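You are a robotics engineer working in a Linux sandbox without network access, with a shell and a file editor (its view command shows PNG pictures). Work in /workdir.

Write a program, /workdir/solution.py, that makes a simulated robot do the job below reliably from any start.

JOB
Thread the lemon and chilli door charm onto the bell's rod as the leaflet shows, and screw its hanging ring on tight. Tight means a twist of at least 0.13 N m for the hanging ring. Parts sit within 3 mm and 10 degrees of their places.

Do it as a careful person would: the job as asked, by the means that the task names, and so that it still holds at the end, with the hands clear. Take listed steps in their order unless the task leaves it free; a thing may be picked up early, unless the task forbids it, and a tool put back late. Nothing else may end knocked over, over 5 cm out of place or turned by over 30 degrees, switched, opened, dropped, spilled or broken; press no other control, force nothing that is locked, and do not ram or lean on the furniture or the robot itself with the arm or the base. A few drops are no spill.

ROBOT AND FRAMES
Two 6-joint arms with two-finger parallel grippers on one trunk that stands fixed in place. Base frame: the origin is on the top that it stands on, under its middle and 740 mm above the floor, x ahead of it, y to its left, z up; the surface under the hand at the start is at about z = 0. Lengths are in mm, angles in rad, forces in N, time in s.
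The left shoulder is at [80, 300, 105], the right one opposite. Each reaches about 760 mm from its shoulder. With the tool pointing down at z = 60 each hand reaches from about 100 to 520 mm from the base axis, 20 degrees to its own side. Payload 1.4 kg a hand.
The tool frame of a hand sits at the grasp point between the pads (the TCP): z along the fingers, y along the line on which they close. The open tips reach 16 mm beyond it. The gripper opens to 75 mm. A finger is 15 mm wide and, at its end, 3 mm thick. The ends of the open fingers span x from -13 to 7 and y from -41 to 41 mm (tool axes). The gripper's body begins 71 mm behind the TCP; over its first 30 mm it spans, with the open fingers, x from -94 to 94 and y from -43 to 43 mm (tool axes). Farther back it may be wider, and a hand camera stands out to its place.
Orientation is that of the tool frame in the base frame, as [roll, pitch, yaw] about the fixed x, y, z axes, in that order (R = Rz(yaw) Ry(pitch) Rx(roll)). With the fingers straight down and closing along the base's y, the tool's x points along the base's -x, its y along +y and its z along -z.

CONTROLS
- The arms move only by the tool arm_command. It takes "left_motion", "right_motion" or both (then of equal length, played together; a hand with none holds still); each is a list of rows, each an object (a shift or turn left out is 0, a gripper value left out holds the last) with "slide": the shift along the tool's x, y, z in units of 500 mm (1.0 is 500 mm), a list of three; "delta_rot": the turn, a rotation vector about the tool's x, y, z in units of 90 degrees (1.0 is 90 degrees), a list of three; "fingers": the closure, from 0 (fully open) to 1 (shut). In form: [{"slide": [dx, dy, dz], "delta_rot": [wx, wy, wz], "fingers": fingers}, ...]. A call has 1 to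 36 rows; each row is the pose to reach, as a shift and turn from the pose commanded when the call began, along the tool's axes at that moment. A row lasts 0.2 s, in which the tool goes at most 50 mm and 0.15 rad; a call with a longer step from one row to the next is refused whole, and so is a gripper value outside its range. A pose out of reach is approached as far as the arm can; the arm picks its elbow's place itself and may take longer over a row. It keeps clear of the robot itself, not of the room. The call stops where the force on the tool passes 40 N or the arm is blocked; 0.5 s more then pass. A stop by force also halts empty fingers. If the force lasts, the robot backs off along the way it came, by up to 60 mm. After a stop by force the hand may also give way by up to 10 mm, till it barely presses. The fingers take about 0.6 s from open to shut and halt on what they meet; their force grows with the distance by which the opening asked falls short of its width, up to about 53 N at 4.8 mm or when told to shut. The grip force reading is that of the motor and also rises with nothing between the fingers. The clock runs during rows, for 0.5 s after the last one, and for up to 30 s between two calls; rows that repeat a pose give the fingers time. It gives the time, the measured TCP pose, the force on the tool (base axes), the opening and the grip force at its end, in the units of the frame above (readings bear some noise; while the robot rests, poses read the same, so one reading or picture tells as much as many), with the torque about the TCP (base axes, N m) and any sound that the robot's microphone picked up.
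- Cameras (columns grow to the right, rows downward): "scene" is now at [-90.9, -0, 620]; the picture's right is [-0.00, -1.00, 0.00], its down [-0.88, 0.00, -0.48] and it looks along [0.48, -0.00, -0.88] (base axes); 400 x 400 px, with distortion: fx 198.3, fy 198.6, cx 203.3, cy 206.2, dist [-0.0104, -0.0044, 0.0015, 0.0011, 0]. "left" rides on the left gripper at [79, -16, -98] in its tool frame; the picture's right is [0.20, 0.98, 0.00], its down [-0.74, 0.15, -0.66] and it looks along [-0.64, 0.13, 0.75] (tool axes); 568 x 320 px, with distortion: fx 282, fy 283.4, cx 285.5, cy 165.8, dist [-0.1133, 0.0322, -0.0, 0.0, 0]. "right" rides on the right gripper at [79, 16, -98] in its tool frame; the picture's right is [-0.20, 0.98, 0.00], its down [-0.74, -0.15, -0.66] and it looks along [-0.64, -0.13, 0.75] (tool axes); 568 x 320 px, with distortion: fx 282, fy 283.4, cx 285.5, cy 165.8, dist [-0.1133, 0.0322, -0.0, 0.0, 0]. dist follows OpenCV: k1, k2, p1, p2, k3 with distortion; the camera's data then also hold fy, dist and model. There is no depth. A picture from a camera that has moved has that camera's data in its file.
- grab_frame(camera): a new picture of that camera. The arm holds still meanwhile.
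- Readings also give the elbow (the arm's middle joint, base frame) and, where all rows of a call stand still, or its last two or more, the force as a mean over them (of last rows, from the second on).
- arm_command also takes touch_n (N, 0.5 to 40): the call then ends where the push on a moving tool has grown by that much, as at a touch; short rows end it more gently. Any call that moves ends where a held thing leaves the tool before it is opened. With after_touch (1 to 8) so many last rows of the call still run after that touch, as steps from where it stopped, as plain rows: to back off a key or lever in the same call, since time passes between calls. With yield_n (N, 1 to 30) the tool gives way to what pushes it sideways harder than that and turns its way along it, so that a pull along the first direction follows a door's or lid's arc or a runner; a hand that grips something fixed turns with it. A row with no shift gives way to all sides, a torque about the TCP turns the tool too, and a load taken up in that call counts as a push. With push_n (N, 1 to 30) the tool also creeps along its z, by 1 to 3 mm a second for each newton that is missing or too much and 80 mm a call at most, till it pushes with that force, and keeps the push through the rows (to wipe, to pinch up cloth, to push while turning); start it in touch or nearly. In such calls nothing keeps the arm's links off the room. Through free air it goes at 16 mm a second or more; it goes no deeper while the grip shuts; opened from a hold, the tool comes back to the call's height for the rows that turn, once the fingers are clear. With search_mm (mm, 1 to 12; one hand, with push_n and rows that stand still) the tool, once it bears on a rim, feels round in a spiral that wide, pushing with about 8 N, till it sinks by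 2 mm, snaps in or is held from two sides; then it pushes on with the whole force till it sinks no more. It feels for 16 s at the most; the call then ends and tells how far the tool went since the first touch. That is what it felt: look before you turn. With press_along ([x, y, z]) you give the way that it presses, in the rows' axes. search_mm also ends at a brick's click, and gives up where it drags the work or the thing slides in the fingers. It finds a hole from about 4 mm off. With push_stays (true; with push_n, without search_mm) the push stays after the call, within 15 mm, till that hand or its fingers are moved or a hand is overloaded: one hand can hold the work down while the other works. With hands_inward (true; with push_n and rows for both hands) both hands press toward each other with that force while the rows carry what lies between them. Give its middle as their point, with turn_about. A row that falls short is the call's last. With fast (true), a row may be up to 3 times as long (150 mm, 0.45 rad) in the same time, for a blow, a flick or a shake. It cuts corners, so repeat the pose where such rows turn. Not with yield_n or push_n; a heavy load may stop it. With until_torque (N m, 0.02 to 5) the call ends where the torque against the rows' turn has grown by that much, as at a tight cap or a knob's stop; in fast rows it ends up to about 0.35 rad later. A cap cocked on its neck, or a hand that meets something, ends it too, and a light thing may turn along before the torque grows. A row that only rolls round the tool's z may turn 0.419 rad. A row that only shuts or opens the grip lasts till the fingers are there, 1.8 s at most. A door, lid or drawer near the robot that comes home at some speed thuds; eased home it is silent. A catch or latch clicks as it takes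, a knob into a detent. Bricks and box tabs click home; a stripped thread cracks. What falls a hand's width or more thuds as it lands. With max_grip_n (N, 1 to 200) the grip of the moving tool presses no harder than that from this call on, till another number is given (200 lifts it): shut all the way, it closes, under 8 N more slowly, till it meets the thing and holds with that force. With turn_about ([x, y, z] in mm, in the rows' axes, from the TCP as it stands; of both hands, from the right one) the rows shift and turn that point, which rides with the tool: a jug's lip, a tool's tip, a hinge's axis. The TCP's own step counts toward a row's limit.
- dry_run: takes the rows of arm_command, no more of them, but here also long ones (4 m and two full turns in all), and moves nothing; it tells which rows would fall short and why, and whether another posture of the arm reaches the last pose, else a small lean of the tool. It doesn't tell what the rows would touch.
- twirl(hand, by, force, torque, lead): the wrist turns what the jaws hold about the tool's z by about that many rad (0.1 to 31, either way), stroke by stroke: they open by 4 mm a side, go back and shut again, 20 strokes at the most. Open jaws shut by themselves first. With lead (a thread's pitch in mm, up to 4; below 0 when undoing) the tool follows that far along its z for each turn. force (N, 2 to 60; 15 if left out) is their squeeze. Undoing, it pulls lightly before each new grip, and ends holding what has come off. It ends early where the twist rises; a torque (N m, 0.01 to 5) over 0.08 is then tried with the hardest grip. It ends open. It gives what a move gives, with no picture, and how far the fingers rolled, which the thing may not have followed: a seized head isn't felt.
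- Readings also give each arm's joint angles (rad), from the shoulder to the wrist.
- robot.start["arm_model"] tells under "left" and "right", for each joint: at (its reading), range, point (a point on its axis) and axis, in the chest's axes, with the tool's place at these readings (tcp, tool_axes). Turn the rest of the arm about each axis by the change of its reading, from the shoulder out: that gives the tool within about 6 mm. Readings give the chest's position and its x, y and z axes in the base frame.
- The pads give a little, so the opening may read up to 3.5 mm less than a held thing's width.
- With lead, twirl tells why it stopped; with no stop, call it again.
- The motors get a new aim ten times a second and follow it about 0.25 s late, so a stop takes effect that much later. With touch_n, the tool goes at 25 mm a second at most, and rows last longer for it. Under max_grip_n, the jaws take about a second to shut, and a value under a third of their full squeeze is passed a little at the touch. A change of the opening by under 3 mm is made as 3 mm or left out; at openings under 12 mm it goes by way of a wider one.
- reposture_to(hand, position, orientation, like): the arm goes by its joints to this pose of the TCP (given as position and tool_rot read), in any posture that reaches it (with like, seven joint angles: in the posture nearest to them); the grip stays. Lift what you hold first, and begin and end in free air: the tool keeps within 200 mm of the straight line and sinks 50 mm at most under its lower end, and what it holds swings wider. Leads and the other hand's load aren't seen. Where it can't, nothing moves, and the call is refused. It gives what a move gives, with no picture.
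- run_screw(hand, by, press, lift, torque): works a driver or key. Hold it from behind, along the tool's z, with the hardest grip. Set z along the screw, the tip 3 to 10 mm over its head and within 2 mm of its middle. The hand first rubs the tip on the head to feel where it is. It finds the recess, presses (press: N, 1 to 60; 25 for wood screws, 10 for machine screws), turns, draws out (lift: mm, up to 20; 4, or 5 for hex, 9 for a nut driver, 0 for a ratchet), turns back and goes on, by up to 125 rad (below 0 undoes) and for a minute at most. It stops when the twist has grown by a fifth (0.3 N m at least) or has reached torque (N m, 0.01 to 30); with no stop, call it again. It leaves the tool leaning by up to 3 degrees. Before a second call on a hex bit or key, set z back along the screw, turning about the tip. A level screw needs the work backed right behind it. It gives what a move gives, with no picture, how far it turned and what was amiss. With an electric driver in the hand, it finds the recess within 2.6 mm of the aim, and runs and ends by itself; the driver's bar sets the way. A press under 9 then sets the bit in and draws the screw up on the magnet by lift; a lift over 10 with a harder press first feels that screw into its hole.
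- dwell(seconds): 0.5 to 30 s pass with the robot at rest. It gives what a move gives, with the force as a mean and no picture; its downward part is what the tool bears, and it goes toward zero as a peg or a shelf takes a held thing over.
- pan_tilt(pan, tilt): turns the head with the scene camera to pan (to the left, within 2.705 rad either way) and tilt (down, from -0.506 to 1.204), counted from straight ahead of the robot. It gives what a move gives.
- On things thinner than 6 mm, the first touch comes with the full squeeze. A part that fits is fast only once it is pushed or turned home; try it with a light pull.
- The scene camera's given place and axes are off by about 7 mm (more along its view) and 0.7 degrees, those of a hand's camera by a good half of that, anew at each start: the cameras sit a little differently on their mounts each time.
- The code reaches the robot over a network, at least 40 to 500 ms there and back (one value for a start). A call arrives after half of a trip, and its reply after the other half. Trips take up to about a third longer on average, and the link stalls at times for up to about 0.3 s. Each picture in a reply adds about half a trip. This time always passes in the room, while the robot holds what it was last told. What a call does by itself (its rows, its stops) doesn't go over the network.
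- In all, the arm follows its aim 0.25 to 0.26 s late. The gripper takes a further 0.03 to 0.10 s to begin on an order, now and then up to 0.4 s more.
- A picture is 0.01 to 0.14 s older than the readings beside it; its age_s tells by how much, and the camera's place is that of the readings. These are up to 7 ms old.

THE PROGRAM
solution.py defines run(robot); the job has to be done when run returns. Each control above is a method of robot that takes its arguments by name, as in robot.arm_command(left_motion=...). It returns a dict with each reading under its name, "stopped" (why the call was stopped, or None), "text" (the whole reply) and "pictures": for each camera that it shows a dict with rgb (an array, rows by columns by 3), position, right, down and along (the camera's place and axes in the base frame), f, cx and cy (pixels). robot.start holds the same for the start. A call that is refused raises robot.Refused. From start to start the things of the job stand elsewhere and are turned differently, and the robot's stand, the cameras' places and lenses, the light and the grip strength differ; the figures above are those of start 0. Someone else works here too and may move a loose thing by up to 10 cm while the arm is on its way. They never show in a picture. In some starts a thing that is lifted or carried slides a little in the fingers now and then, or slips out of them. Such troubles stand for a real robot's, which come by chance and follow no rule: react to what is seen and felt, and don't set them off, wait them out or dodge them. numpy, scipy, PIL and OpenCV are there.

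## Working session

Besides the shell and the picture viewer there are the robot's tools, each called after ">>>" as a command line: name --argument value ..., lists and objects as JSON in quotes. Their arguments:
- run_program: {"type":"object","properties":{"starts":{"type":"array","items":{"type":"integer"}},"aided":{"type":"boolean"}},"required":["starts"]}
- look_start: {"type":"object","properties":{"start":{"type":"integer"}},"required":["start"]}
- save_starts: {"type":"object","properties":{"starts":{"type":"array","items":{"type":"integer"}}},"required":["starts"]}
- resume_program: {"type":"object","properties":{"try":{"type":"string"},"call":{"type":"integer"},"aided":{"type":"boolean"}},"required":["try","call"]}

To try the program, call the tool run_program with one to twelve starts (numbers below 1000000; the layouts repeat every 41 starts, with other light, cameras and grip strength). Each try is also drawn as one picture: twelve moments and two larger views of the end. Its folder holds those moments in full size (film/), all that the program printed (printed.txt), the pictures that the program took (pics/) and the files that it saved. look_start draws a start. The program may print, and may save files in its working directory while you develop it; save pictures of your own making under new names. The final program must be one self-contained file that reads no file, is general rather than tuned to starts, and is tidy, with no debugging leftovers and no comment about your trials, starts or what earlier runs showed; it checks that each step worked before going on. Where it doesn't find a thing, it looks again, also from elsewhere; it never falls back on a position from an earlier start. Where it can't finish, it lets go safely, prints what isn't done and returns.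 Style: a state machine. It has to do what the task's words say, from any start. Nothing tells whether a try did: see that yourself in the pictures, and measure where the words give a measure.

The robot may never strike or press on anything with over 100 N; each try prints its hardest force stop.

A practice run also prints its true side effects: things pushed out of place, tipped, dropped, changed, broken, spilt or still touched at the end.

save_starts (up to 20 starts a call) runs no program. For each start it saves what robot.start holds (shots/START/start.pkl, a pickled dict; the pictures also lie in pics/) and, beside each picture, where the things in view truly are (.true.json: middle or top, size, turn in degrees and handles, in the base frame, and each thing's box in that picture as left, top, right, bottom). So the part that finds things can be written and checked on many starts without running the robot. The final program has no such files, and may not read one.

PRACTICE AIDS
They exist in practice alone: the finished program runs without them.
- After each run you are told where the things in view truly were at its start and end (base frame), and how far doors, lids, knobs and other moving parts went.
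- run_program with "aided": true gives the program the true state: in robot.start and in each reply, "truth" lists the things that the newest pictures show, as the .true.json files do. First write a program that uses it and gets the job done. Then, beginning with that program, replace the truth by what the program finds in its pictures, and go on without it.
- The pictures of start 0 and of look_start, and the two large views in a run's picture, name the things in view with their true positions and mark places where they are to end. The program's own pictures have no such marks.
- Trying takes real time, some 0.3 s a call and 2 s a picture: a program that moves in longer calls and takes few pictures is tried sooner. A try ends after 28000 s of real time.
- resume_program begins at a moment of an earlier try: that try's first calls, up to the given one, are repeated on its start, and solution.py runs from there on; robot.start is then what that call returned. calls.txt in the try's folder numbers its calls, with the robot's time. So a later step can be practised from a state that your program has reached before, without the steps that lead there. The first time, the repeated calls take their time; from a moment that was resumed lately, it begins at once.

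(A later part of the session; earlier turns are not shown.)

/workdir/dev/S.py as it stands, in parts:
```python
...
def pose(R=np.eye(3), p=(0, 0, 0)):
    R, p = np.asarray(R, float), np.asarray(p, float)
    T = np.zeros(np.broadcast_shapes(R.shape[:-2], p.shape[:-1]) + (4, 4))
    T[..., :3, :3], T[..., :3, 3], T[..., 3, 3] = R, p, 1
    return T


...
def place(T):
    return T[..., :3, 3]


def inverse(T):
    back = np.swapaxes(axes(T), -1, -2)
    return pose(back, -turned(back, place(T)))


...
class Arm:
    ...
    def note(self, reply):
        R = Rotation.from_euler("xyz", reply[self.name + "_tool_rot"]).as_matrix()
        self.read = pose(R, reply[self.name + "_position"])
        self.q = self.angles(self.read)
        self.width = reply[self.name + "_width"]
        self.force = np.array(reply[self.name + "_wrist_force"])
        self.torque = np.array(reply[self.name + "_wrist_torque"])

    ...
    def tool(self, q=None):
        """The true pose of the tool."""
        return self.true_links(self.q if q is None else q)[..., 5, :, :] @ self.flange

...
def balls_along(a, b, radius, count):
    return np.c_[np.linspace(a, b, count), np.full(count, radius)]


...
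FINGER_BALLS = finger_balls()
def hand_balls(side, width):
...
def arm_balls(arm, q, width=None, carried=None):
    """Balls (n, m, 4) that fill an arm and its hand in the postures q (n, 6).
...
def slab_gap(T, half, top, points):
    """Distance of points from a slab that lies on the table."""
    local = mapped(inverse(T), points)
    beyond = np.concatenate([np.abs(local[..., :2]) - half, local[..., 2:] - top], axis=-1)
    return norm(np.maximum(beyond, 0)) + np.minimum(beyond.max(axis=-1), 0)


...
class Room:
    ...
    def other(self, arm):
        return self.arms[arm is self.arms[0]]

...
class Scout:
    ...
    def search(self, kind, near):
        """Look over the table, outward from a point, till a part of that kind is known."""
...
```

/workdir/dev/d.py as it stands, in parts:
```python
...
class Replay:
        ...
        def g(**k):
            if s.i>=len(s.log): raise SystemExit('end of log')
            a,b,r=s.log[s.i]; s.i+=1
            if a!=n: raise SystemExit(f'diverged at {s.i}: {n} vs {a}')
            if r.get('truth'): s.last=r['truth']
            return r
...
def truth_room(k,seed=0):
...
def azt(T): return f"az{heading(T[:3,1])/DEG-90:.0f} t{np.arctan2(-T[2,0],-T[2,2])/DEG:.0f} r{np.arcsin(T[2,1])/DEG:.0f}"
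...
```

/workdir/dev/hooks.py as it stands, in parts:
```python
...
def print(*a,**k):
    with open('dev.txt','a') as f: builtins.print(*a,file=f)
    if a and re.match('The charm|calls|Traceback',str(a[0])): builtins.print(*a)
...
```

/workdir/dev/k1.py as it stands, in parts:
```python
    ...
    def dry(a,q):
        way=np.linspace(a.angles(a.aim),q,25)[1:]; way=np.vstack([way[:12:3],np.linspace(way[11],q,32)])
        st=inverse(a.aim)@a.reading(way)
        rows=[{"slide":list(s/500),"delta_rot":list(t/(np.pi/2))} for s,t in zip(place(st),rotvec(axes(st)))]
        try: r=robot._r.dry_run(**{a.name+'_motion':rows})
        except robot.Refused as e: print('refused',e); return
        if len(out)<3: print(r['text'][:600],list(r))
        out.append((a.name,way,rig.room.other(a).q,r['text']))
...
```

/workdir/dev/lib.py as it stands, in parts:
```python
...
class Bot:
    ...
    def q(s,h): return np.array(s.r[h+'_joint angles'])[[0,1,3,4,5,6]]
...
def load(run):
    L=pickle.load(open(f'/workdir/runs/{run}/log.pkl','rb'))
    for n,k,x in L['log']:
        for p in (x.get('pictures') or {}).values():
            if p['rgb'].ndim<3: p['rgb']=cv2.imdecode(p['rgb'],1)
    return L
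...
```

```bash
cd /workdir; cat dev/d.py; cat dev/k1.py; cat build.py mk.sh; python - <<'E'
import pickle,re,collections
D=pickle.load(open('runs/033_start0/dry.pkl','rb'))
print(len(D))
c=collections.Counter()
for n,w,o,t in D:
    c[re.sub(r'[\d\., -]+','#',t)[:200]]+=1
for k,v in c.most_common(12): print(v,k)
print(D[3][3][:1500])
E
```

```text
from S import *
import S,pickle,time,json,glob
from lib import show,load,th,ths
np.set_printoptions(precision=2,suppress=True,linewidth=170)
def start(k): return pickle.load(open(f'/workdir/shots/{k}/start.pkl','rb'))
def truth(k):
    T={}
    for f in glob.glob(f'/workdir/shots/{k}/pics/*.true.json'):
        for t in json.load(open(f))['things']: T[(t['name'],tuple(t['centre']))]=t
    return {'truth':list(T.values())}
def draw(view,items,at=None,r=None,px=400,cam=None,gam=.8):
    """items: (shapes,T); crop round a world point"""
    old=view.pose
    if cam is not None: view.pose=cam
    im=(255*np.clip(view.image*.6,0,1)**gam).astype(np.uint8)
    im[view.hidden>0]=im[view.hidden>0]*[1,.8,1]
    if at is None: o=np.zeros(2);k=px/400*1.0; im=cv2.resize(im,None,fx=k,fy=k,interpolation=cv2.INTER_CUBIC)
    else:
        c=view.pixels(np.array(at,float)); rr=r*view.scale(np.array(at,float)); k=px/(2*rr); o=c-rr
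        im=cv2.warpAffine(im,np.array([[k,0,(.5-o[0])*k-.5],[0,k,(.5-o[1])*k-.5]]),(px,px),flags=cv2.INTER_CUBIC)
    for shapes,T in items:
        for sh in shapes:
            p,u,n=view.outline(sh,T)
            if not len(p): continue
            m,c=view.edges(u,n,sh.colour,2)
            for a,cc,mm in zip((u-o+.5)*k-.5,c,m): cv2.circle(im,tuple(int(v) for v in np.rint(a*4)),3,(0,255,255) if cc>.25 and abs(mm)<1.2 else (255,0,255),-1,cv2.LINE_AA,2)
    view.pose=old
    return im
def fitshape(make,x0,sd,sets,iters=(6,5,4,3,3,2,2,2),say=True):
    """make(x)->shapes; sets: list of (body,views). joint fit of the shape by numeric differences"""
    x0=np.array(x0,float); x=x0.copy(); sd=np.broadcast_to(sd,x.shape)*1.
    for reach in iters:
        shapes=make(x); D=[[ (b.corners-a.corners)/1e-3 for a,b in zip(shapes,make(x+1e-3*e))] for e in np.eye(len(x))]
        H=np.diag(sd**-2); g=-(x-x0)/sd**2; res=[]
        for body,views in sets:
            body.shapes=shapes; cams=fit([body],views,(reach,reach)); n=len(x)+6+6*len(views)
            A=np.zeros((n,n));b=np.zeros(n); pr=np.r_[np.zeros(len(x)),body.spread**-2,np.concatenate([v.spread**-2 for v in views])]
            aw=np.r_[np.zeros(len(x)),step_between(body.guess,body.pose),np.concatenate([step_between(v.pose,c) for v,c in zip(views,cams)])]
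            for k,(v,c) in enumerate(zip(views,cams)):
                old=v.pose; v.pose=c
                for si,sh in enumerate(shapes):
                    p,u,nn=v.outline(sh,body.pose)
                    if not len(p): continue
                    m,cl=v.edges(u,nn,sh.colour,reach); pull=v.pull(p,nn); C=mapped(body.pose,sh.corners); fl=v.flat(C)
                    hs=[pc[cv2.convexHull((fl[pc]*v.focal).astype(np.float32),returnPoints=False)[:,0]] for pc in sh.pieces]
                    a=np.concatenate(hs);bb=np.concatenate([np.roll(h,-1) for h in hs]); e=C[bb]-C[a]
                    t=np.clip(dot(p[:,None]-C[a],e)/(dot(e,e)+1e-12),0,1); j=norm(C[a]+t[...,None]*e-p[:,None]).argmin(1); t=t[np.arange(len(p)),j][:,None]
                    r=np.zeros((len(p),n))
                    for i in range(len(x)): r[:,i]=dot((D[i][si][a[j]]*(1-t)+D[i][si][bb[j]]*t)@axes(body.pose).T,pull)
                    r[:,len(x):len(x)+6]=np.c_[pull,np.cross(p-place(body.pose),pull)]; r[:,len(x)+6+6*k:len(x)+12+6*k]=-np.c_[pull,np.cross(p-place(c),pull)]
                    w=cl/(1+(m/(.5*reach))**2)**2; A+=(r.T*w)@r; b+=r.T@(w*m); res+=list(m[cl>.3])
                v.pose=old
            A+=np.diag(pr); b-=pr*aw; m=len(x); K=np.linalg.solve(A[m:,m:],np.c_[A[m:,:m],b[m:]])
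            H+=A[:m,:m]-A[:m,m:]@K[:,:m]; g+=b[:m]-A[:m,m:]@K[:,m]
        x+=np.linalg.solve(H,g)
    if say: print('x',x,'\nsd',np.sqrt(np.diag(np.linalg.inv(H))),'medres',np.median(np.abs(res)).round(2),'support',np.mean([b.support for b,_ in sets]).round(2))
    return x
def shots(run):
    """[(camera, picture, readings)] of a recorded run"""
    L=load(run); r=L['start']; out=[]
    for i,(n,k,x) in enumerate(L['log']):
        if n=='grab_frame': out.append((k['camera'],x['pictures'][k['camera']],r,i+1,x.get('truth')))
        elif 'left_position' in x: r=x
    return L['start'],out
class Replay:
    class Refused(Exception): pass
    def __init__(s,run,strict=True):
        L=load(run); s.start=L['start']; s.log=L['log']; s.i=0; s.strict=strict; s.last=s.start.get('truth')
    def __getattr__(s,n):
        def g(**k):
            if s.i>=len(s.log): raise SystemExit('end of log')
            a,b,r=s.log[s.i]; s.i+=1
            if a!=n: raise SystemExit(f'diverged at {s.i}: {n} vs {a}')
            if r.get('truth'): s.last=r['truth']
            return r
        return g
def calibrated(run):
    """rig with calibration from the stored sightings, and its hand views"""
    data=[d for d in pickle.load(open('/workdir/dev/sight.pkl','rb')) if d[0]==run]; rig=Rig(Replay(run)); st,sh=shots(run)
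    p=[p for c,p,*_ in sh if c=='scene'][-1]; find_furniture(View(p,camera_pose(p),rig.gains['scene']),rig.room,rig.rng)
    calibrate(rig.room,[Sighting(rig.arms[d[1]=='right'],d[2],None,d[3],d[4]) for d in data]); V=[]
    for cam,p,r,i,_ in sh:
        if cam=='scene': continue
        for a in rig.arms: a.note(r)
        a=rig.arms[cam=='right']; rig.robot=type('R',(),{'grab_frame':lambda s,camera:{'pictures':{cam:p}}})(); V.append(rig.look(a))
    return rig,V
NAMES={'coal bead':'coal bead','lemon':'resin lemon','green chilli':'resin chilli','red chilli':'resin chilli','hanging ring':'hanging ring'}
CENTRE={'coal bead':[0,0,0],'lemon':[0,0,0],'green chilli':[3.6,2.,0],'red chilli':[3.6,2.,0],'hanging ring':[0,0,14.6]}
def versus(part,T):
    k=part.kind; c=mapped(part.pose,CENTRE[k.name]); ts=th(T,NAMES[k.name])
    if not ts: return f'{k.name[:5]} {c.round(0)} ?'
    t=min(ts,key=lambda t:norm(c-t['centre'])); tilt=np.arccos(part.pose[2,2])/DEG
    s=f"{k.name[:5]} {part.score:.2f} {(c-t['centre']).round(1)} tilt {tilt:.0f}/{t['tilt']}"
    if not k.round: s+=f" yaw {wrap(heading(part.pose[:3,0])-t['yaw']*DEG)/DEG:.0f}"
    return s
class Stub:
    Refused=Exception
    def __init__(s,k): s.start=start(k)
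def flat(t): return pose(rot(Z,t['yaw']*DEG),[*t['centre'][:2],0])
def truth_room(k,seed=0):
    rig=Rig(Stub(k)); room=rig.room; T=truth(k); rng=np.random.default_rng(seed)
    room.block=room.rod=flat(th(T,'threading block')[0]); room.board=flat(th(T,'lemon board')[0]); room.tray=flat(th(T,'chilli tray')[0]); room.leaflet=flat(th(T,'charm leaflet')[0]); room.seen[:]=True
    for name,kind in(('coal bead',BEAD),('resin lemon',LEMON)):
        for t in th(T,name): room.loose.append(Part(kind,pose(rot(Z,rng.uniform(0,7))@rot(X,t['tilt']*DEG),t['centre'])))
    for t in th(T,'hanging ring'):
        P=pose(rot(Z,t['yaw']*DEG)@rot(X,t['tilt']*DEG),t['centre'])@pose(p=-14.6*Z); room.loose.append(Part(RING,P))
    for t in th(T,'resin chilli'):
        l=mapped(inverse(room.tray),t['centre']); isred=t['centre'][2]>10 and min(abs(l[1]-2),abs(l[1]-45))<6
        room.loose.append(Part(RED if isred else GREEN,pose(rot(Z,t['yaw']*DEG),t['centre'])@pose(p=-np.array(CENTRE['red chilli']))))
    return rig
def azt(T): return f"az{heading(T[:3,1])/DEG-90:.0f} t{np.arctan2(-T[2,0],-T[2,2])/DEG:.0f} r{np.arcsin(T[2,1])/DEG:.0f}"
def rig_from(run,tag,k):
    import os
    src=open('/workdir/dev/hooks.py').read(); ns=dict(vars(S)); exec(src[src.index('def restore'):src.index('def quick')],ns); ns['pickle']=pickle
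    return ns['restore'](Stub(k),f'/workdir/runs/{run}/state_{tag}.pkl')
@recorded
def run(robot):
    rig=Rig(robot); rng=np.random.default_rng(1); L,R=rig.arms; out=[]
    def go(a,T): rig.play(a,joint_line(a,a.angles(a.aim),a.solve(T),28,.1))
    def dry(a,q):
        way=np.linspace(a.angles(a.aim),q,25)[1:]; way=np.vstack([way[:12:3],np.linspace(way[11],q,32)])
        st=inverse(a.aim)@a.reading(way)
        rows=[{"slide":list(s/500),"delta_rot":list(t/(np.pi/2))} for s,t in zip(place(st),rotvec(axes(st)))]
        try: r=robot._r.dry_run(**{a.name+'_motion':rows})
        except robot.Refused as e: print('refused',e); return
        if len(out)<3: print(r['text'][:600],list(r))
        out.append((a.name,way,rig.room.other(a).q,r['text']))
    def sample(a,lo,hi,tl):
        while 1:
            p=rng.uniform(lo,hi); q=a.solve(pose(tool_axes(heading(p-a.point[0])+rng.uniform(-2,2),rng.uniform(*tl)*DEG),p))
            if a.leeway(q)>.03 and abs(q[0])<2.4: return q
    go(R,pose(tool_axes(-.8,.4),[240,-490,170]))
    for _ in range(260): dry(L,sample(L,[-20,-200,10],[260,400,150],(-20,45)))
    for p,az in(([236,-10,245],90),([286,90,245],84),([286,40,180],80)):
        go(R,pose(tool_axes(-.3,.4),[330,-330,290])); go(R,pose(tool_axes(az*DEG,.5),np.array(p)+[0,0,0]) if p[2]>200 else pose(tool_axes(az*DEG,.5),[340,-60,200]))
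        for _ in range(70): dry(L,sample(L,place(R.read)-[200,100,120],place(R.read)+[120,160,60],(20,80)))
    pickle.dump(out,open('dry.pkl','wb'))
import glob,sys
def source(): return '\n\n\n'.join(open(f).read().strip('\n') for f in sorted(glob.glob('/workdir/src/*.py')))+'\n'
if __name__=='__main__':
    s=source(); open('/workdir/dev/S.py','w').write(s)
    if len(sys.argv)>1:
        if sys.argv[1]=='final': open('/workdir/solution.py','w').write(s)
        else: open('/workdir/solution.py','w').write(s+'\n\n'+open('/workdir/dev/hooks.py').read()+'\n\n'+open(f'/workdir/dev/{sys.argv[1]}.py').read())
#!/bin/sh
# dev build; optional argument: the RESUME tuple
cd /workdir; { echo "RESUME=${1:-None}"; tail -n +2 dev/j.py; } > dev/jr.py; python build.py jr; python -c "import solution"
470
270 every#row#is#in#reach
58 left#hand#would#fall#short:#row#(row#:#the#arm#would#meet#the#other#arm;#short#by#mm#and#rad;#no#clear#posture#reaches#the#last#pose#from#here;#it#does#with#the#tool#turned#by#[#]#rad#about#the#base#a
57 left#hand#would#fall#short:#row#(row#:#the#arm#would#meet#the#robot's#body;#short#by#mm#and#rad;#no#clear#posture#reaches#the#last#pose#from#here)
35 left#hand#would#fall#short:#row#(row#:#the#arm#would#meet#the#robot's#body;#short#by#mm#and#rad;#no#clear#posture#reaches#the#last#pose#from#here;#it#does#with#the#tool#turned#by#[#]#rad#about#the#bas
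31 left#hand#would#fall#short:#row#(row#:#the#arm#would#meet#the#other#arm;#short#by#mm#and#rad;#another#posture#of#the#arm#reaches#the#last#pose)
9 left#hand#would#fall#short:#row#(row#:#the#arm#would#meet#the#other#arm;#short#by#mm#and#rad;#no#clear#posture#reaches#the#last#pose#from#here)
7 left#hand#would#fall#short:#row#(row#:#the#arm#would#meet#the#robot's#body;#short#by#mm#and#rad;#another#posture#of#the#arm#reaches#the#last#pose)
3 left#hand#would#fall#short:#row#(row#:#joint#at#its#end#(#is#at#the#shoulder);#short#by#mm#and#rad;#another#posture#of#the#arm#reaches#the#last#pose)
every row is in reach
```

```bash
cd /workdir/dev; cat > u1.py <<'E'
from d import *
import re
D=pickle.load(open('../runs/033_start0/dry.pkl','rb'))
rig=truth_room(0); L,R=rig.arms; room=rig.room
def parts(a,q,oq):
    b=arm_balls(a,q[None])[0]; p=b[:,:3]; o=room.other(a)
    tr=np.hypot(p[:,0]+15,p[:,1])-50-b[:,3]
    foot=pose(p=a.point[0]*[1,1,0])
    ft=np.minimum(slab_gap(foot,np.array([38,102]),22,p),slab_gap(foot,np.array([42,48]),70,p))-b[:,3]; ft[:12]=999
    sh=balls_along(a.point[0],a.point[1],55,2); s=(cdist(p[12:],sh[:,:3])-b[12:,3:]-55).min(1)
    ua=(cdist(p[15:],p[:4])-b[15:,3:]-40).min(1)
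    ob=arm_balls(o,oq[None])[0]; g=cdist(p,ob[:,:3])-b[:,3:]-ob[:,3]; i,j=np.unravel_index(g.argmin(),g.shape)
    return dict(trunk=(round(tr.min()),tr.argmin()),foot=(round(ft.min()),ft.argmin()),sh=(round(s.min()),s.argmin()+12),ua=round(ua.min()),other=(round(g.min()),i,j))
print(len(arm_balls(L,L.q[None])[0]),len(FINGER_BALLS))
n=0
for nm,w,o,t in D:
    m=re.search(r'\(row (\d+): the arm would meet the (\w+)',t)
    if m:
        k=int(m.group(1))-1; P=parts(L,w[k],o); n+=1
        if n%4: continue
        T=L.tool(w[k])
        if m.group(2)=='other': print('O',[int(v) for v in P['other']],place(T).round(),azt(T))
        else: print('B',{a:np.array(P[a]).tolist() for a in('trunk','foot','sh','ua')},place(T).round(),azt(T))
E
python u1.py
```

```text
132 47
B {'trunk': [192, 4], 'foot': [22, 57], 'sh': [-14, 62], 'ua': 64} [171. 272.  37.] az55 t-8 r0
B {'trunk': [-42, 58], 'foot': [92, 66], 'sh': [113, 109], 'ua': 125} [62. 68. 56.] az-163 t11 r-2
B {'trunk': [181, 4], 'foot': [22, 66], 'sh': [15, 131], 'ua': -3} [ 40. 418.  53.] az-258 t-9 r-0
B {'trunk': [-44, 131], 'foot': [141, 19], 'sh': [160, 62], 'ua': 155} [97. 21. 71.] az-11 t6 r2
B {'trunk': [78, 105], 'foot': [46, 66], 'sh': [-2, 131], 'ua': 9} [127. 185.  82.] az-87 t12 r-2
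B {'trunk': [210, 1], 'foot': [29, 77], 'sh': [-16, 104], 'ua': 38} [171. 320.  79.] az-62 t4 r-1
B {'trunk': [142, 105], 'foot': [9, 66], 'sh': [-5, 89], 'ua': 17} [152. 264.  88.] az-76 t-13 r0
B {'trunk': [54, 105], 'foot': [39, 66], 'sh': [5, 131], 'ua': 0} [106. 183.  76.] az-94 t4 r-0
B {'trunk': [64, 105], 'foot': [48, 66], 'sh': [17, 131], 'ua': -6} [107. 182.  80.] az-71 t2 r-0
B {'trunk': [-34, 109], 'foot': [119, 19], 'sh': [131, 62], 'ua': 123} [ 39.  58. 101.] az-18 t11 r3
B {'trunk': [-22, 62], 'foot': [222, 62], 'sh': [252, 62], 'ua': 201} [ 13. -70.  64.] az-10 t2 r0
B {'trunk': [47, 4], 'foot': [23, 66], 'sh': [-5, 94], 'ua': -4} [ 64. 378. 108.] az57 t13 r-0
B {'trunk': [187, 4], 'foot': [74, 131], 'sh': [0, 131], 'ua': 6} [184. 366.  52.] az8 t-2 r-0
B {'trunk': [-27, 8], 'foot': [249, 105], 'sh': [293, 107], 'ua': 212} [  99. -120.   21.] az-182 t-5 r0
B {'trunk': [141, 106], 'foot': [85, 66], 'sh': [10, 131], 'ua': -2} [150. 204. 122.] az-46 t27 r0
B {'trunk': [-12, 105], 'foot': [109, 66], 'sh': [122, 131], 'ua': 103} [136.  62.  49.] az-121 t-11 r4
B {'trunk': [-10, 131], 'foot': [199, 131], 'sh': [238, 62], 'ua': 213} [167. -54.  28.] az-27 t35 r6
B {'trunk': [18, 58], 'foot': [20, 66], 'sh': [33, 109], 'ua': 66} [ 30. 153.  52.] az-179 t32 r-9
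B {'trunk': [50, 105], 'foot': [44, 131], 'sh': [-3, 131], 'ua': 36} [125. 134.  46.] az-77 t14 r-0
B {'trunk': [-41, 107], 'foot': [181, 131], 'sh': [162, 131], 'ua': 139} [ 63. -21. 103.] az-123 t16 r-2
B {'trunk': [71, 4], 'foot': [83, 19], 'sh': [10, 131], 'ua': -9} [ 48. 424. 123.] az-270 t24 r-1
B {'trunk': [67, 105], 'foot': [40, 66], 'sh': [13, 131], 'ua': 1} [108. 177.  65.] az-67 t0 r-0
B {'trunk': [-22, 131], 'foot': [135, 19], 'sh': [157, 62], 'ua': 145} [55. 30. 79.] az-25 t-10 r-1
B {'trunk': [-46, 9], 'foot': [234, 66], 'sh': [252, 109], 'ua': 196} [ 42. -68.  99.] az-171 t7 r-1
B {'trunk': [-22, 109], 'foot': [149, 19], 'sh': [180, 131], 'ua': 99} [69. 30. 77.] az-67 t-16 r-0
O [-1, 11, 105] [357.  53. 121.] az-32 t18 r2
O [-24, 14, 105] [286.  99. 155.] az-17 t13 r6
O [-18, 110, 93] [277.  27. 148.] az-100 t29 r-19
O [-21, 14, 105] [344.  74. 177.] az-29 t35 r8
O [-1, 13, 105] [308. -24. 134.] az-84 t47 r-11
O [-10, 14, 105] [226.  95. 158.] az-104 t22 r-12
O [-25, 10, 105] [304.  51. 130.] az-6 t11 r10
O [-21, 106, 119] [315. -65. 220.] az-103 t53 r-7
O [6, 11, 105] [326.  80. 130.] az-16 t9 r4
O [-16, 14, 105] [252.  54. 156.] az-96 t30 r-8
O [-28, 15, 100] [346.  76. 155.] az-14 t26 r15
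O [-9, 111, 72] [253.  16. 133.] az-79 t41 r-14
O [1, 110, 16] [ 389. -123.  135.] az-52 t48 r0
O [0, 14, 58] [435. -29. 179.] az-11 t39 r9
O [13, 14, 61] [367. -49. 149.] az-25 t36 r11
O [-9, 14, 110] [347.  26. 137.] az-60 t17 r-4
O [-23, 105, 120] [ 394. -104.  162.] az-73 t66 r-1
O [-10, 110, 105] [383.  44. 177.] az-18 t21 r7
O [-2, 14, 105] [367.  77. 138.] az12 t20 r9
O [-18, 106, 91] [392.   6. 147.] az-38 t26 r1
O [-6, 14, 100] [477.  78.  98.] az1 t48 r17
O [-13, 123, 58] [363.  -5. 152.] az-37 t44 r2
O [-8, 14, 105] [426.  91. 130.] az2 t34 r16
O [-12, 14, 110] [435.   5. 143.] az-25 t45 r5
```

```bash
cd /workdir/dev; cat lib.py | head -30; cat > u2.py <<'E'
exec(open('u1.py').read().split('print(len(arm')[0])
import glob,os
F=[]
for run in ['032_start123','032_start129','032_start151','032_start126']:
    Lg=load(run); last=Lg['start']; seen=set()
    for i,(n,k,x) in enumerate(Lg['log']):
        ks=[a for a in x if 'out of reach' in a]
        if ks:
            a=L if 'left_motion' in k else R
            for b in (L,R): b.note(x)
            key=tuple(a.q.round(1))
            if key in seen: continue
            seen.add(key)
            P=parts(a,a.q,room.other(a).q)
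            print(run,i+1,a.name,str(x[ks[0]])[:150],{c:np.array(P[c]).tolist() for c in P},place(a.read).round(),azt(a.read),place(room.other(a).read).round(),azt(room.other(a).read))
            F.append((a.name,a.q,room.other(a).q,str(x[ks[0]])))
pickle.dump(F,open('realfail.pkl','wb'))
E
python u2.py
```

```text
import numpy as np, pickle, cv2, json, os
from kin import *
np.set_printoptions(precision=2,suppress=True,linewidth=170)
rad=np.radians; deg=np.degrees
def unit(v): v=np.asarray(v,float); return v/np.linalg.norm(v)
def ortho(M):
    U,_,V=np.linalg.svd(M); return U@V
def tool(az,tilt,roll=0): return Rz(rad(az))@Ry(-rad(tilt))@DOWN@Rz(rad(roll))
class Cam:
    def __init__(s,p):
        s.p=np.array(p['position'],float); s.R=ortho(np.array([p['right'],p['down'],p['along']],float).T)
        s.K=np.array([[p['f'],0,p['cx']],[0,p['fy'],p['cy']],[0,0,1.]]); s.D=np.array(p['dist'],float); s.rgb=p.get('rgb')
    def projc(s,X):
        X=np.asarray(X,float); x=X[...,0]/X[...,2]; y=X[...,1]/X[...,2]; r=x*x+y*y; k1,k2,p1,p2,k3=s.D
        g=1+r*(k1+r*(k2+r*k3))
        return np.stack([s.K[0,0]*(x*g+2*p1*x*y+p2*(r+2*x*x))+s.K[0,2], s.K[1,1]*(y*g+p1*(r+2*y*y)+2*p2*x*y)+s.K[1,2]],-1)
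    def proj(s,X): return s.projc((np.asarray(X,float)-s.p)@s.R)
    def rayc(s,uv):
        uv=np.asarray(uv,float); n=cv2.undistortPointsIter(uv.reshape(-1,1,2),s.K,s.D,None,None,(3,30,1e-9)).reshape(uv.shape) if hasattr(cv2,'undistortPointsIter') else cv2.undistortPoints(uv.reshape(-1,1,2),s.K,s.D).reshape(uv.shape)
        return np.concatenate([n,np.ones(uv.shape[:-1]+(1,))],-1)
    def ray(s,uv): return s.rayc(uv)@s.R.T
    def onz(s,uv,z):
        d=s.ray(uv); return s.p+d*((z-s.p[2])/d[...,2:3])
class Bot:
    def __init__(s,robot):
        s.robot=robot; s.r=robot.start; s.log=[]; s.shots=[]
        st=robot.start
        if 'arm_model' not in st: st=pickle.load(open('/workdir/shots/0/start.pkl','rb'))
        s.K={h:Kin(st['arm_model'][h],np.array(st['chest position'])) for h in('left','right')}
    def pose(s,h): return np.array(s.r[h+'_position']),rpy(s.r[h+'_tool_rot'])
032_start123 18 left row 12 (row 12: the arm would meet the robot's body; short by 11.0 mm and 0.07 rad) {'trunk': [38, 105], 'foot': [69, 131], 'sh': [8, 131], 'ua': 31, 'other': [289, 105, 2]} [123. 128. 111.] az-71 t30 r13 [ 222. -494.  172.] az-50 t25 r-0
032_start123 321 left row 7 (row 7: the arm would meet the other arm; short by 4.0 mm and 0.017 rad) {'trunk': [118, 14], 'foot': [98, 131], 'sh': [61, 131], 'ua': 82, 'other': [13, 14, 58]} [239. 147. 142.] az-26 t39 r22 [234.  -2. 241.] az-261 t29 r-1
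032_start123 323 left row 1 (row 1: the arm would meet the other arm; short by 23.0 mm and 0.087 rad) {'trunk': [119, 14], 'foot': [99, 131], 'sh': [61, 131], 'ua': 81, 'other': [13, 14, 58]} [240. 148. 145.] az-26 t39 r22 [234.  -2. 241.] az-261 t29 r-1
032_start129 376 left row 11 (row 11: the arm would meet the other arm; short by 15.0 mm and 0.07 rad) {'trunk': [171, 131], 'foot': [123, 131], 'sh': [65, 131], 'ua': 66, 'other': [16, 14, 58]} [227. 259. 170.] az11 t34 r16 [283.  92. 245.] az85 t38 r-2
032_start151 244 left row 13 (row 13: the arm would meet the other arm; short by 15.0 mm and 0.052 rad) {'trunk': [150, 131], 'foot': [158, 19], 'sh': [117, 131], 'ua': 100, 'other': [18, 14, 58]} [236. 183. 167.] az-3 t19 r1 [310.  46. 239.] az82 t28 r-3
032_start151 455 left row 13 (row 13: the arm would meet the other arm; short by 9.0 mm and 0.087 rad) {'trunk': [134, 11], 'foot': [122, 131], 'sh': [75, 131], 'ua': 71, 'other': [16, 14, 58]} [226. 209. 166.] az-1 t36 r27 [284.  51. 242.] az-261 t34 r-2
032_start126 15 left row 4 (row 4: the arm would meet the robot's body; short by 6.0 mm and 0.035 rad) {'trunk': [83, 106], 'foot': [37, 131], 'sh': [12, 131], 'ua': 55, 'other': [313, 105, 2]} [133. 145.  84.] az-49 t35 r3 [ 222. -492.  171.] az-50 t25 r-0
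032_start126 455 left row 8 (row 8: the arm would meet the robot's body; short by 4.0 mm and 0.0 rad) {'trunk': [215, 0], 'foot': [51, 131], 'sh': [-6, 131], 'ua': 34, 'other': [448, 9, 4]} [225. 244.  37.] az-22 t6 r1 [ 221. -497.  175.] az-48 t28 r1
```

```bash
cd /workdir/dev; cat > u3.py <<'E'
exec(open('u1.py').read().split('print(len(arm')[0])
import collections
hb=hand_balls(1,75)
def grp(i):
    if i<5: return 'up'
    if i<12: return 'fore'
    if i<14: return 'w1'
    if i==14: return 'w14'
    if i==15: return 'w15'
    b=hb[i-16]
    if i==131: return 'cam'
    if i>=124: return 'stalk'
    if i>=122: return 'motor'
    if i>=110: return 'rail'
    return 'root' if b[2]<-35 else 'fing'
G=collections.defaultdict(list); OK=collections.defaultdict(list)
for nm,w,o,t in D:
    m=re.search(r'\(row (\d+): the arm would meet the (\w+)',t)
    if m:
        k=int(m.group(1))-1; P=parts(L,w[k],o); P0=parts(L,w[k-1],o)
        if m.group(2)=='other': key=tuple(sorted([grp(P['other'][1]),grp(P['other'][2])])); G[key].append(P['other'][0])
        else:
            v={'trunk':P['trunk'][0],'sh':P['sh'][0],'ua':P['ua']}; c=min(v,key=v.get); G[c,grp(P[c][1]) if c!='ua' else ''].append(v[c])
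for k,v in G.items(): print(k,sorted(v))
print(L.point,L.wrist, inverse(L.flange)@np.r_[L.point[4],1],inverse(L.flange)@np.r_[L.wrist,1],inverse(L.flange)@np.r_[L.point[5],1])
E
python u3.py
```

```text
('sh', 'root') [-18, -18, -17, -16, -16, -15, -14, -7, -6, -5, -2, 2, 11, 17, 24, 25, 29]
('ua', '') [-15, -9, -9, -8, -7, -7, -6, -6, -3, -2, -2, 0, 0, 1, 5]
('up', 'w14') [14, 24]
('trunk', 'fore') [-63, -46, -27, -16, -15, -6, 14]
('trunk', 'root') [-61, -58, -53, -46, -46, -42, -41, -40, -38, -38, -36, -36, -34, -34, -33, -29, -26, -22, -22, -18, -16, -12, -5, -5, -4, 6, 7, 15, 18]
('sh', 'fing') [-5, -5, -5, 0, 0, 8, 12]
('trunk', 'cam') [-44, -42, -38, -23, -22, -17, -11, -10, -6]
('sh', 'cam') [-18, -12, -11, -10, -5, -3, -2, 0, 1, 12]
('trunk', 'w14') [-70, -16, -10]
('trunk', 'w1') [-37]
('trunk', 'rail') [-26]
('root', 'up') [-11]
('fore', 'root') [-25, -11, -11, -4, -1, -1, 0, 1, 1, 2, 2, 6, 6]
('root', 'w15') [-33, -28, -16, -15, -14, -13, -11]
('rail', 'root') [-28, -25, -23, -23, -21, -19, -18, -18, -18, -10]
('root', 'w14') [-24, -23, -21, -16, -14, -10, -8, -8, -8, -6, -6, -4, -2, -1, -1, 0, 1, 1, 2, 4, 4, 6, 6, 7, 7, 10, 12, 12, 13, 19, 21]
('fing', 'root') [-20, -18, -18, -14, -10]
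('fing', 'rail') [-18, -15, -10, -9, 1]
('root', 'w1') [-15, -15, -14, -5, -3, -1, -1, 0, 2]
('root', 'stalk') [8]
('root', 'root') [-21]
('cam', 'root') [4]
('fing', 'w14') [11, 19]
('motor', 'root') [-24, -24, -15, -13]
('cam', 'fing') [10]
('rail', 'w14') [-12, -9, -1, 3]
('motor', 'rail') [-38]
[[ 60.  300.1  63.8]
 [ 80.  299.9 104.7]
 [194.8 299.2 342.4]
 [446.7 297.6 356.5]
 [485.  297.4 281.9]
 [444.9 297.5 247.2]] [445.47 297.65 282.54] [ -83.52   -0.17 -166.28    1.  ] [ -43.99    0.06 -166.28    1.  ] [ -43.98    0.06 -130.93    1.  ]
```

```bash
cd /workdir/dev; cat sm.py; cat j.py; cut -c1-170 ../runs/032_start130/printed.txt | head -70
```

```text
"""summary of runs: setbacks with the line before, and the end"""
import os,sys,glob,re
for d in sorted(glob.glob(f'/workdir/runs/{sys.argv[1]}_start*'),key=lambda d:int(d.split('start')[1])):
    k=int(d.split('start')[1])
    if len(sys.argv)>2 and str(k) not in sys.argv[2:]: continue
    L=open(d+('/dev.txt' if os.path.exists(d+'/dev.txt') else '/printed.txt')).read().splitlines(); print('==',k,'layout',k%41,'lay_downs',sum(' lay_down [' in l for l in L),'adjusts',sum(' adjust' in l for l in L),L[-1] if L else ''); last=None; n=0
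    for i,l in enumerate(L):
        if re.match('[A-Z_]+: |Not done|Traceback|[A-Za-z]*Error|   HEARD',l):
            if l==last: n+=1; continue
            if n: print('     x',n+1); n=0
            if not l.startswith('Not done: step') or not last.startswith('Not done: step'): print('  ',(L[i-1].split()+['',''])[1] if 'FAILED' in L[i-1] else '',l[:130])
            last=l
    if n: print('     x',n+1)
RESUME=None   # (try, tag, call)
import os
def _log(job,name):
    f=getattr(Job,name)
    def g(s):
        R=s.rig.robot; t,c=R.t,time.process_time()
        try: r=f(s)
        except Setback as e:
            print(f'{R.t:5.0f} #{len(R.log)+R.base} {name} FAILED',*[f'{a.name[0]} w{a.width} F{a.force} q{a.q}' for a in s.rig.arms if s.rig.stop and a.name in s.rig.stop],{k:v for k,v in R.reply.items() if 'sound' in k or 'heard' in k} or ''); raise
        room=s.room; x=''
        if name=='calibrate': x=f'{place(room.block)} '+' '.join(str((a.calibration[:6]/DEG).round(1)) for a in room.arms)+f' board {room.board is not None and place(room.board).round()} tray {room.tray is not None and place(room.tray).round()} leaf {place(room.leaflet).round()}'
        if name=='find': q=s.reach; x=f'{versus(R,s.part.kind,s.part.pose)} {s.part.score:.2f} {q.arm.name} {azt(q.way[-1])} w{q.width:.0f}+{q.opening-q.width:.0f}'
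        if name=='pick': a=s.reach.arm; x=f'w {a.width} {versus(R,s.part.kind,a.tool()@a.grasp)}'
        if name=='line_up' and r is State.THREAD: x=f'{azt(s.reach.arm.tool())} depth {s.descent.depth:.0f}'
        if name=='check': p=room.threaded[-1]; x=f'{versus(R,p.kind,p.pose)} {p.score:.2f} z {p.pose[2,3]:.1f} yaw {room.yaw_of(p.pose)/DEG:.1f} {R.ths("bell rod")}'
        print(f'{R.t:5.0f} #{len(R.log)+R.base} {name} [{R.t-t:.0f}s cpu {time.process_time()-c:.0f}] {x}')
        if name in('calibrate','check','run_down','tighten','lay_down'):
            tag=len(R.log)+R.base; snapshot(s.rig,tag,dict(state=r.name,arm=s.reach and s.reach.arm.name,**{k:getattr(s,k) for k in('count','facing','tight','last_seen')}))
        return r
    setattr(Job,name,g)
for _s in State:
    if _s is not State.DONE: _log(Job,_s.name.lower())
def _ring(s,r):
    R=s.rig.robot; t=(R.th('hanging ring') or [None])[0]; C=sorted(R.th('resin chilli'),key=lambda t:-t['centre'][2]); B=(R.th('bell rod') or [None])[0]
    print(f'   ring {s.ring.pose[2,3]-6.5:.1f} gap {s.gap_below():.1f} yaw {heading(s.ring.pose[:3,0])/DEG:.0f} xy {place(s.ring.pose)[:2].round(1)} chilli {heading(s.chilli.pose[:3,0])/DEG:.0f} turn {r and round(r/DEG)} {SC[-2:]}',*(['|',t['foot_top_z'][0],t['yaw'],t['tilt'],[int(c['yaw']) for c in C],B and B['yaw']] if t else []))
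watch(Screwing,'sight',_ring)
watch(Screwing,'stroke',lambda s,r,*a:print(f'   = stroke {np.round(a,2)} twist {r and round(r[0],2)} w {WID}',WID.clear() or ''))
WID=[]; watch(Screwing,'sweep',lambda s,r,*a:WID.extend(([] if WID else [f'az{(s.azimuth-s.middle)/DEG:.0f}'])+[s.arm.width]))
_fr=find_on_rod
def find_on_rod(views,room,kind,heights,yaws):
    p=_fr(views,room,kind,heights,yaws)
    if len(heights)>1 or p is None or p.score<.42: sheet([draw(view,[(kind.shapes,p.pose)] if p else [],mapped(room.rod,heights[0]*Z),62,280) for view in views],f'{kind.name[:5]} {p and round(p.score,2)}')
    SC.append(p and round(float(p.score),2))
    return p
SC=[]
@recorded
def run(robot):
    if not RESUME: job=Job(robot); job.rig.first=robot.start; return job.run()
    rig=restore(robot,f'/workdir/runs/{RESUME[0]}/state_{RESUME[1]}.pkl',RESUME[2]); job=Job(robot); job.rig=rig; job.room=rig.room; job.scout=Scout(rig); job.hands=Hands(rig,job.scout)
    d=dict(rig.extra or {}); d.update(RESUME[3] if len(RESUME)>3 else {}); first=State[d.pop('state')]; a=d.pop('arm'); job.reach=a and Reach(rig.arms[a=='right'],None,None,None,None); vars(job).update(d)
    if first in(State.TIGHTEN,State.SQUARE_UP): job.screwing=Screwing(rig); rig.withdraw(job.screwing.arm); job.screwing.sight()
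    job.survey=lambda:first
    if os.path.exists('/workdir/dev/x.py'): exec(open('/workdir/dev/x.py').read(),dict(globals(),job=job))
    job.run()
    8 #4 survey [8s cpu 3] 
   88 #32 calibrate [80s cpu 10] [285.06 139.94   0.  ] [ 0.4 -0.  -0.3 -3.2  0.7 -0.3] [ 0.4  0.1  0.  -1.2  1.2  2.4] board [295. 341.   0.] tray [334. -62.   0.] leaf 
  116 #40 find [28s cpu 5] coal  [263. 327.  19.] err [-0.8  0.9  0.8] tilt 0/0 0.98 left az-53 t35 r-0 w23+16
  136 #48 pick [19s cpu 0] w 20.6 coal  [241. 355.  79.] err [-1.9  2.8 -0.2] tilt 1/0
   sight 0.96 0.98 [32. 19.] [70. 78.] miss [ 0.9 -1.1 13.2] lean [-1.5  0.2] tip [284.6 140.9 208.1]
   sight 0.98 0.98 [33. 18.] [78. 77.] miss [-0.1  0.2  7.2] lean [ 0.7 -0.4] tip [284.6 141.1 208.1]
  156 #58 line_up [20s cpu 1] az-30 t35 r-1 depth 100
  168 #62 thread [12s cpu 0] 
  178 #65 check [10s cpu 0] coal  [285. 140.  69.] err [-1.4  1.3  0.6] tilt 0/0 0.77 z 68.6 yaw 0.4 rod [286.0, 140.0, 114.0] y-90.0 t0
  190 #69 find [12s cpu 2] lemon [291. 423.  34.] err [-0.6  1.8 -1.2] tilt 0/0 0.94 left az-40 t30 r0 w45+16
  208 #77 pick [18s cpu 0] w 43.2 lemon [268. 440.  94.] err [-1.9  2.6 -0.7] tilt 1/2
   sight 0.83 0.98 [71. 47.] [62. 79.] miss [-1.9  1.5 12.2] lean [0.7 0.3] tip [284.5 140.8 208.3]
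   sight 0.84 0.98 [71. 46.] [65. 79.] miss [0.4 0.1 7.3] lean [ 0.2 -0.3] tip [284.6 140.9 208.4]
  228 #87 line_up [20s cpu 1] az-30 t30 r1 depth 93
  240 #91 thread [12s cpu 0] 
  250 #94 check [10s cpu 0] lemon [285. 140. 101.] err [-1.2  0.1  0.5] tilt 0/0 0.92 z 101.5 yaw 0.8 rod [286.0, 140.0, 114.0] y-90.0 t0
  272 #101 find [22s cpu 5] green [408. -62.  10.] err [-2.  -1.1 -1.2] tilt 0/0 yaw 2 0.91 right az96 t-0 r0 w17+16
  293 #109 pick [21s cpu 0] w 16.2 green [409. -62.  70.] err [-1.  -0.3 -0.8] tilt 2/0 yaw 1
  293 #109 line_up [0s cpu 0] 
  314 #116 lay_down [22s cpu 0] 
  325 #120 find [10s cpu 2] green [ 425. -244.    5.] err [-2.2 -1.7 -2. ] tilt 0/0 yaw 3 0.86 right az93 t40 r0 w17+16
  346 #128 pick [21s cpu 0] w 15.9 green [ 427. -276.   67.] err [-1.3  1.7 -3.2] tilt 0/0 yaw 3
   sight 0.75 0.98 [ 66. 113.] [84. 75.] miss [-25.   -3.9  10. ] lean [0.3 0.8] tip [286.4 139.9 208.8]
   sight 0.78 0.99 [ 72. 100.] [87. 77.] miss [-1.4  0.9  7.8] lean [-0.1  0.1] tip [287.3 139.7 208.5]
   sight 0.78 0.99 [ 73. 100.] [91. 75.] miss [0.4 0.2 7.1] lean [0.2 0. ] tip [287.2 139.7 208.5]
  372 #142 line_up [26s cpu 2] az91 t41 r-0 depth 90
  382 #146 thread [11s cpu 0] 
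  394 #149 check [11s cpu 1] green [289. 136. 133.] err [ 1.1 -0.6  0.4] tilt 0/0 yaw 1 0.86 z 133.4 yaw 1.3 rod [286.0, 140.0, 114.0] y-90.0 t0
  408 #154 find [15s cpu 5] red c [327. -60.   9.] err [-1.5 -0.7 -2. ] tilt 6/0 yaw 2 0.86 right az96 t2 r-6 w17+16
  427 #161 pick FAILED 
PICK: the fingers did not close on the red chilli
  430 #162 recover [2s cpu 0] 
  446 #167 find [16s cpu 7] red c [369. -60.  10.] err [-1.7 -0.7 -0.8] tilt 0/0 yaw 2 0.88 right az87 t0 r0 w17+16
  470 #176 pick [24s cpu 0] w 16.2 red c [369. -60.  72.] err [-1.8 -1.  -0. ] tilt 2/0 yaw 2
  470 #176 line_up [0s cpu 0] 
  484 #181 lay_down [14s cpu 0] 
  495 #186 find [11s cpu 3] red c [ 385. -244.    6.] err [-1.3 -1.  -1.3] tilt 7/0 yaw 2 0.89 right az-74 t-10 r7 w17+16
  516 #194 pick [21s cpu 0] w 16.2 red c [ 380. -251.   66.] err [-2.  -2.2 -3.1] tilt 7/10 yaw 1
  516 #194 line_up [0s cpu 0] 
  529 #199 lay_down [13s cpu 0] 
  538 #203 find [9s cpu 2] red c [ 380. -248.    6.] err [-1.8 -1.6 -0.6] tilt 4/0 yaw 2 0.86 right az-74 t39 r4 w17+16
  556 #210 pick [17s cpu 1] w 15.9 red c [ 366. -212.   67.] err [-2.5  0.  -0.7] tilt 3/5 yaw 1
   sight 0.80 0.98 [ 84. 106.] [85. 62.] miss [25.5 -4.2  3.4] lean [ 0.4 -0.1] tip [286.2 139.4 208.6]
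   sight 0.78 0.97 [ 81. 114.] [74. 60.] miss [-0.  -0.2 10.2] lean [0.3 0.1] tip [285.6 139.7 208.7]
  578 #220 line_up [22s cpu 1] az80 t41 r0 depth 76
  587 #224 thread [10s cpu 0] 
  599 #227 check [12s cpu 1] red c [284. 143. 149.] err [ 0.2 -0.7  1.6] tilt 0/0 yaw 1 0.76 z 148.6 yaw 169.8 rod [286.0, 140.0, 114.0] y-90.0 t0
  619 #233 find [20s cpu 8] green [280. -62.  11.] err [-2.1 -1.  -0.2] tilt 0/0 yaw 2 0.90 right az88 t0 r0 w17+16
  640 #241 pick [21s cpu 0] w 15.9 green [280. -61.  70.] err [-1.2  0.4  0. ] tilt 1/0 yaw 1
  640 #241 line_up [0s cpu 0] 
  658 #247 lay_down [18s cpu 1] 
  671 #252 find [12s cpu 8] green [  97. -120.    7.] err [-1.4  0.9 -0.3] tilt 5/0 yaw 2 0.87 right az1 t9 r5 w17+16
  695 #260 pick [24s cpu 0] w 16.2 green [  89. -128.   66.] err [-1.  -0.6 -0.1] tilt 5/5 yaw 3
  695 #260 line_up [0s cpu 0] 
  707 #265 lay_down [12s cpu 0] 
  721 #270 find [14s cpu 3] green [  99. -125.    7.] err [-2.2 -1.1  0.2] tilt 0/0 yaw 2 0.89 left az-149 t35 r-0 w17+16
  758 #281 pick [38s cpu 1] w 15.9 green [ 127. -108.   68.] err [0.6 1.  4.5] tilt 2/1 yaw 2
   sight 0.80 0.93 [112.  99.] [68. 52.] miss [-22.6 -10.7   7.6] lean [-0.3  0.2] tip [284.9 142.5 208.7]
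   sight 0.81 0.93 [117.  92.] [63. 52.] miss [0.1 0.  8.1] lean [0.1 0.1] tip [284.7 142.5 208.4]
  781 #291 line_up [22s cpu 2] az-74 t35 r1 depth 62
  789 #295 thread [9s cpu 0] 
  802 #298 check [12s cpu 1] green [288. 139. 161.] err [-0.9  0.7  0.3] tilt 0/0 yaw 1 0.81 z 161.3 yaw 15.0 rod [286.0, 140.0, 114.0] y-90.0 t0
  819 #303 find [17s cpu 7] red c [334. -86.  12.] err [-1.9 -1.  -0.1] tilt 4/45 yaw 1 0.71 right az94 t-7 r3 w17+16
  845 #311 pick [26s cpu 0] w 18.0 red c [338. -82.  79.] err [-0.5 -1.8  5.7] tilt 11/45 yaw -3
  845 #311 line_up [0s cpu 0] 
  861 #315 lay_down [16s cpu 3] 
  877 #321 find FAILED 
FIND: no red chilli can be taken as it lies
  877 #321 recover [0s cpu 0] 
  891 #325 find FAILED 
```

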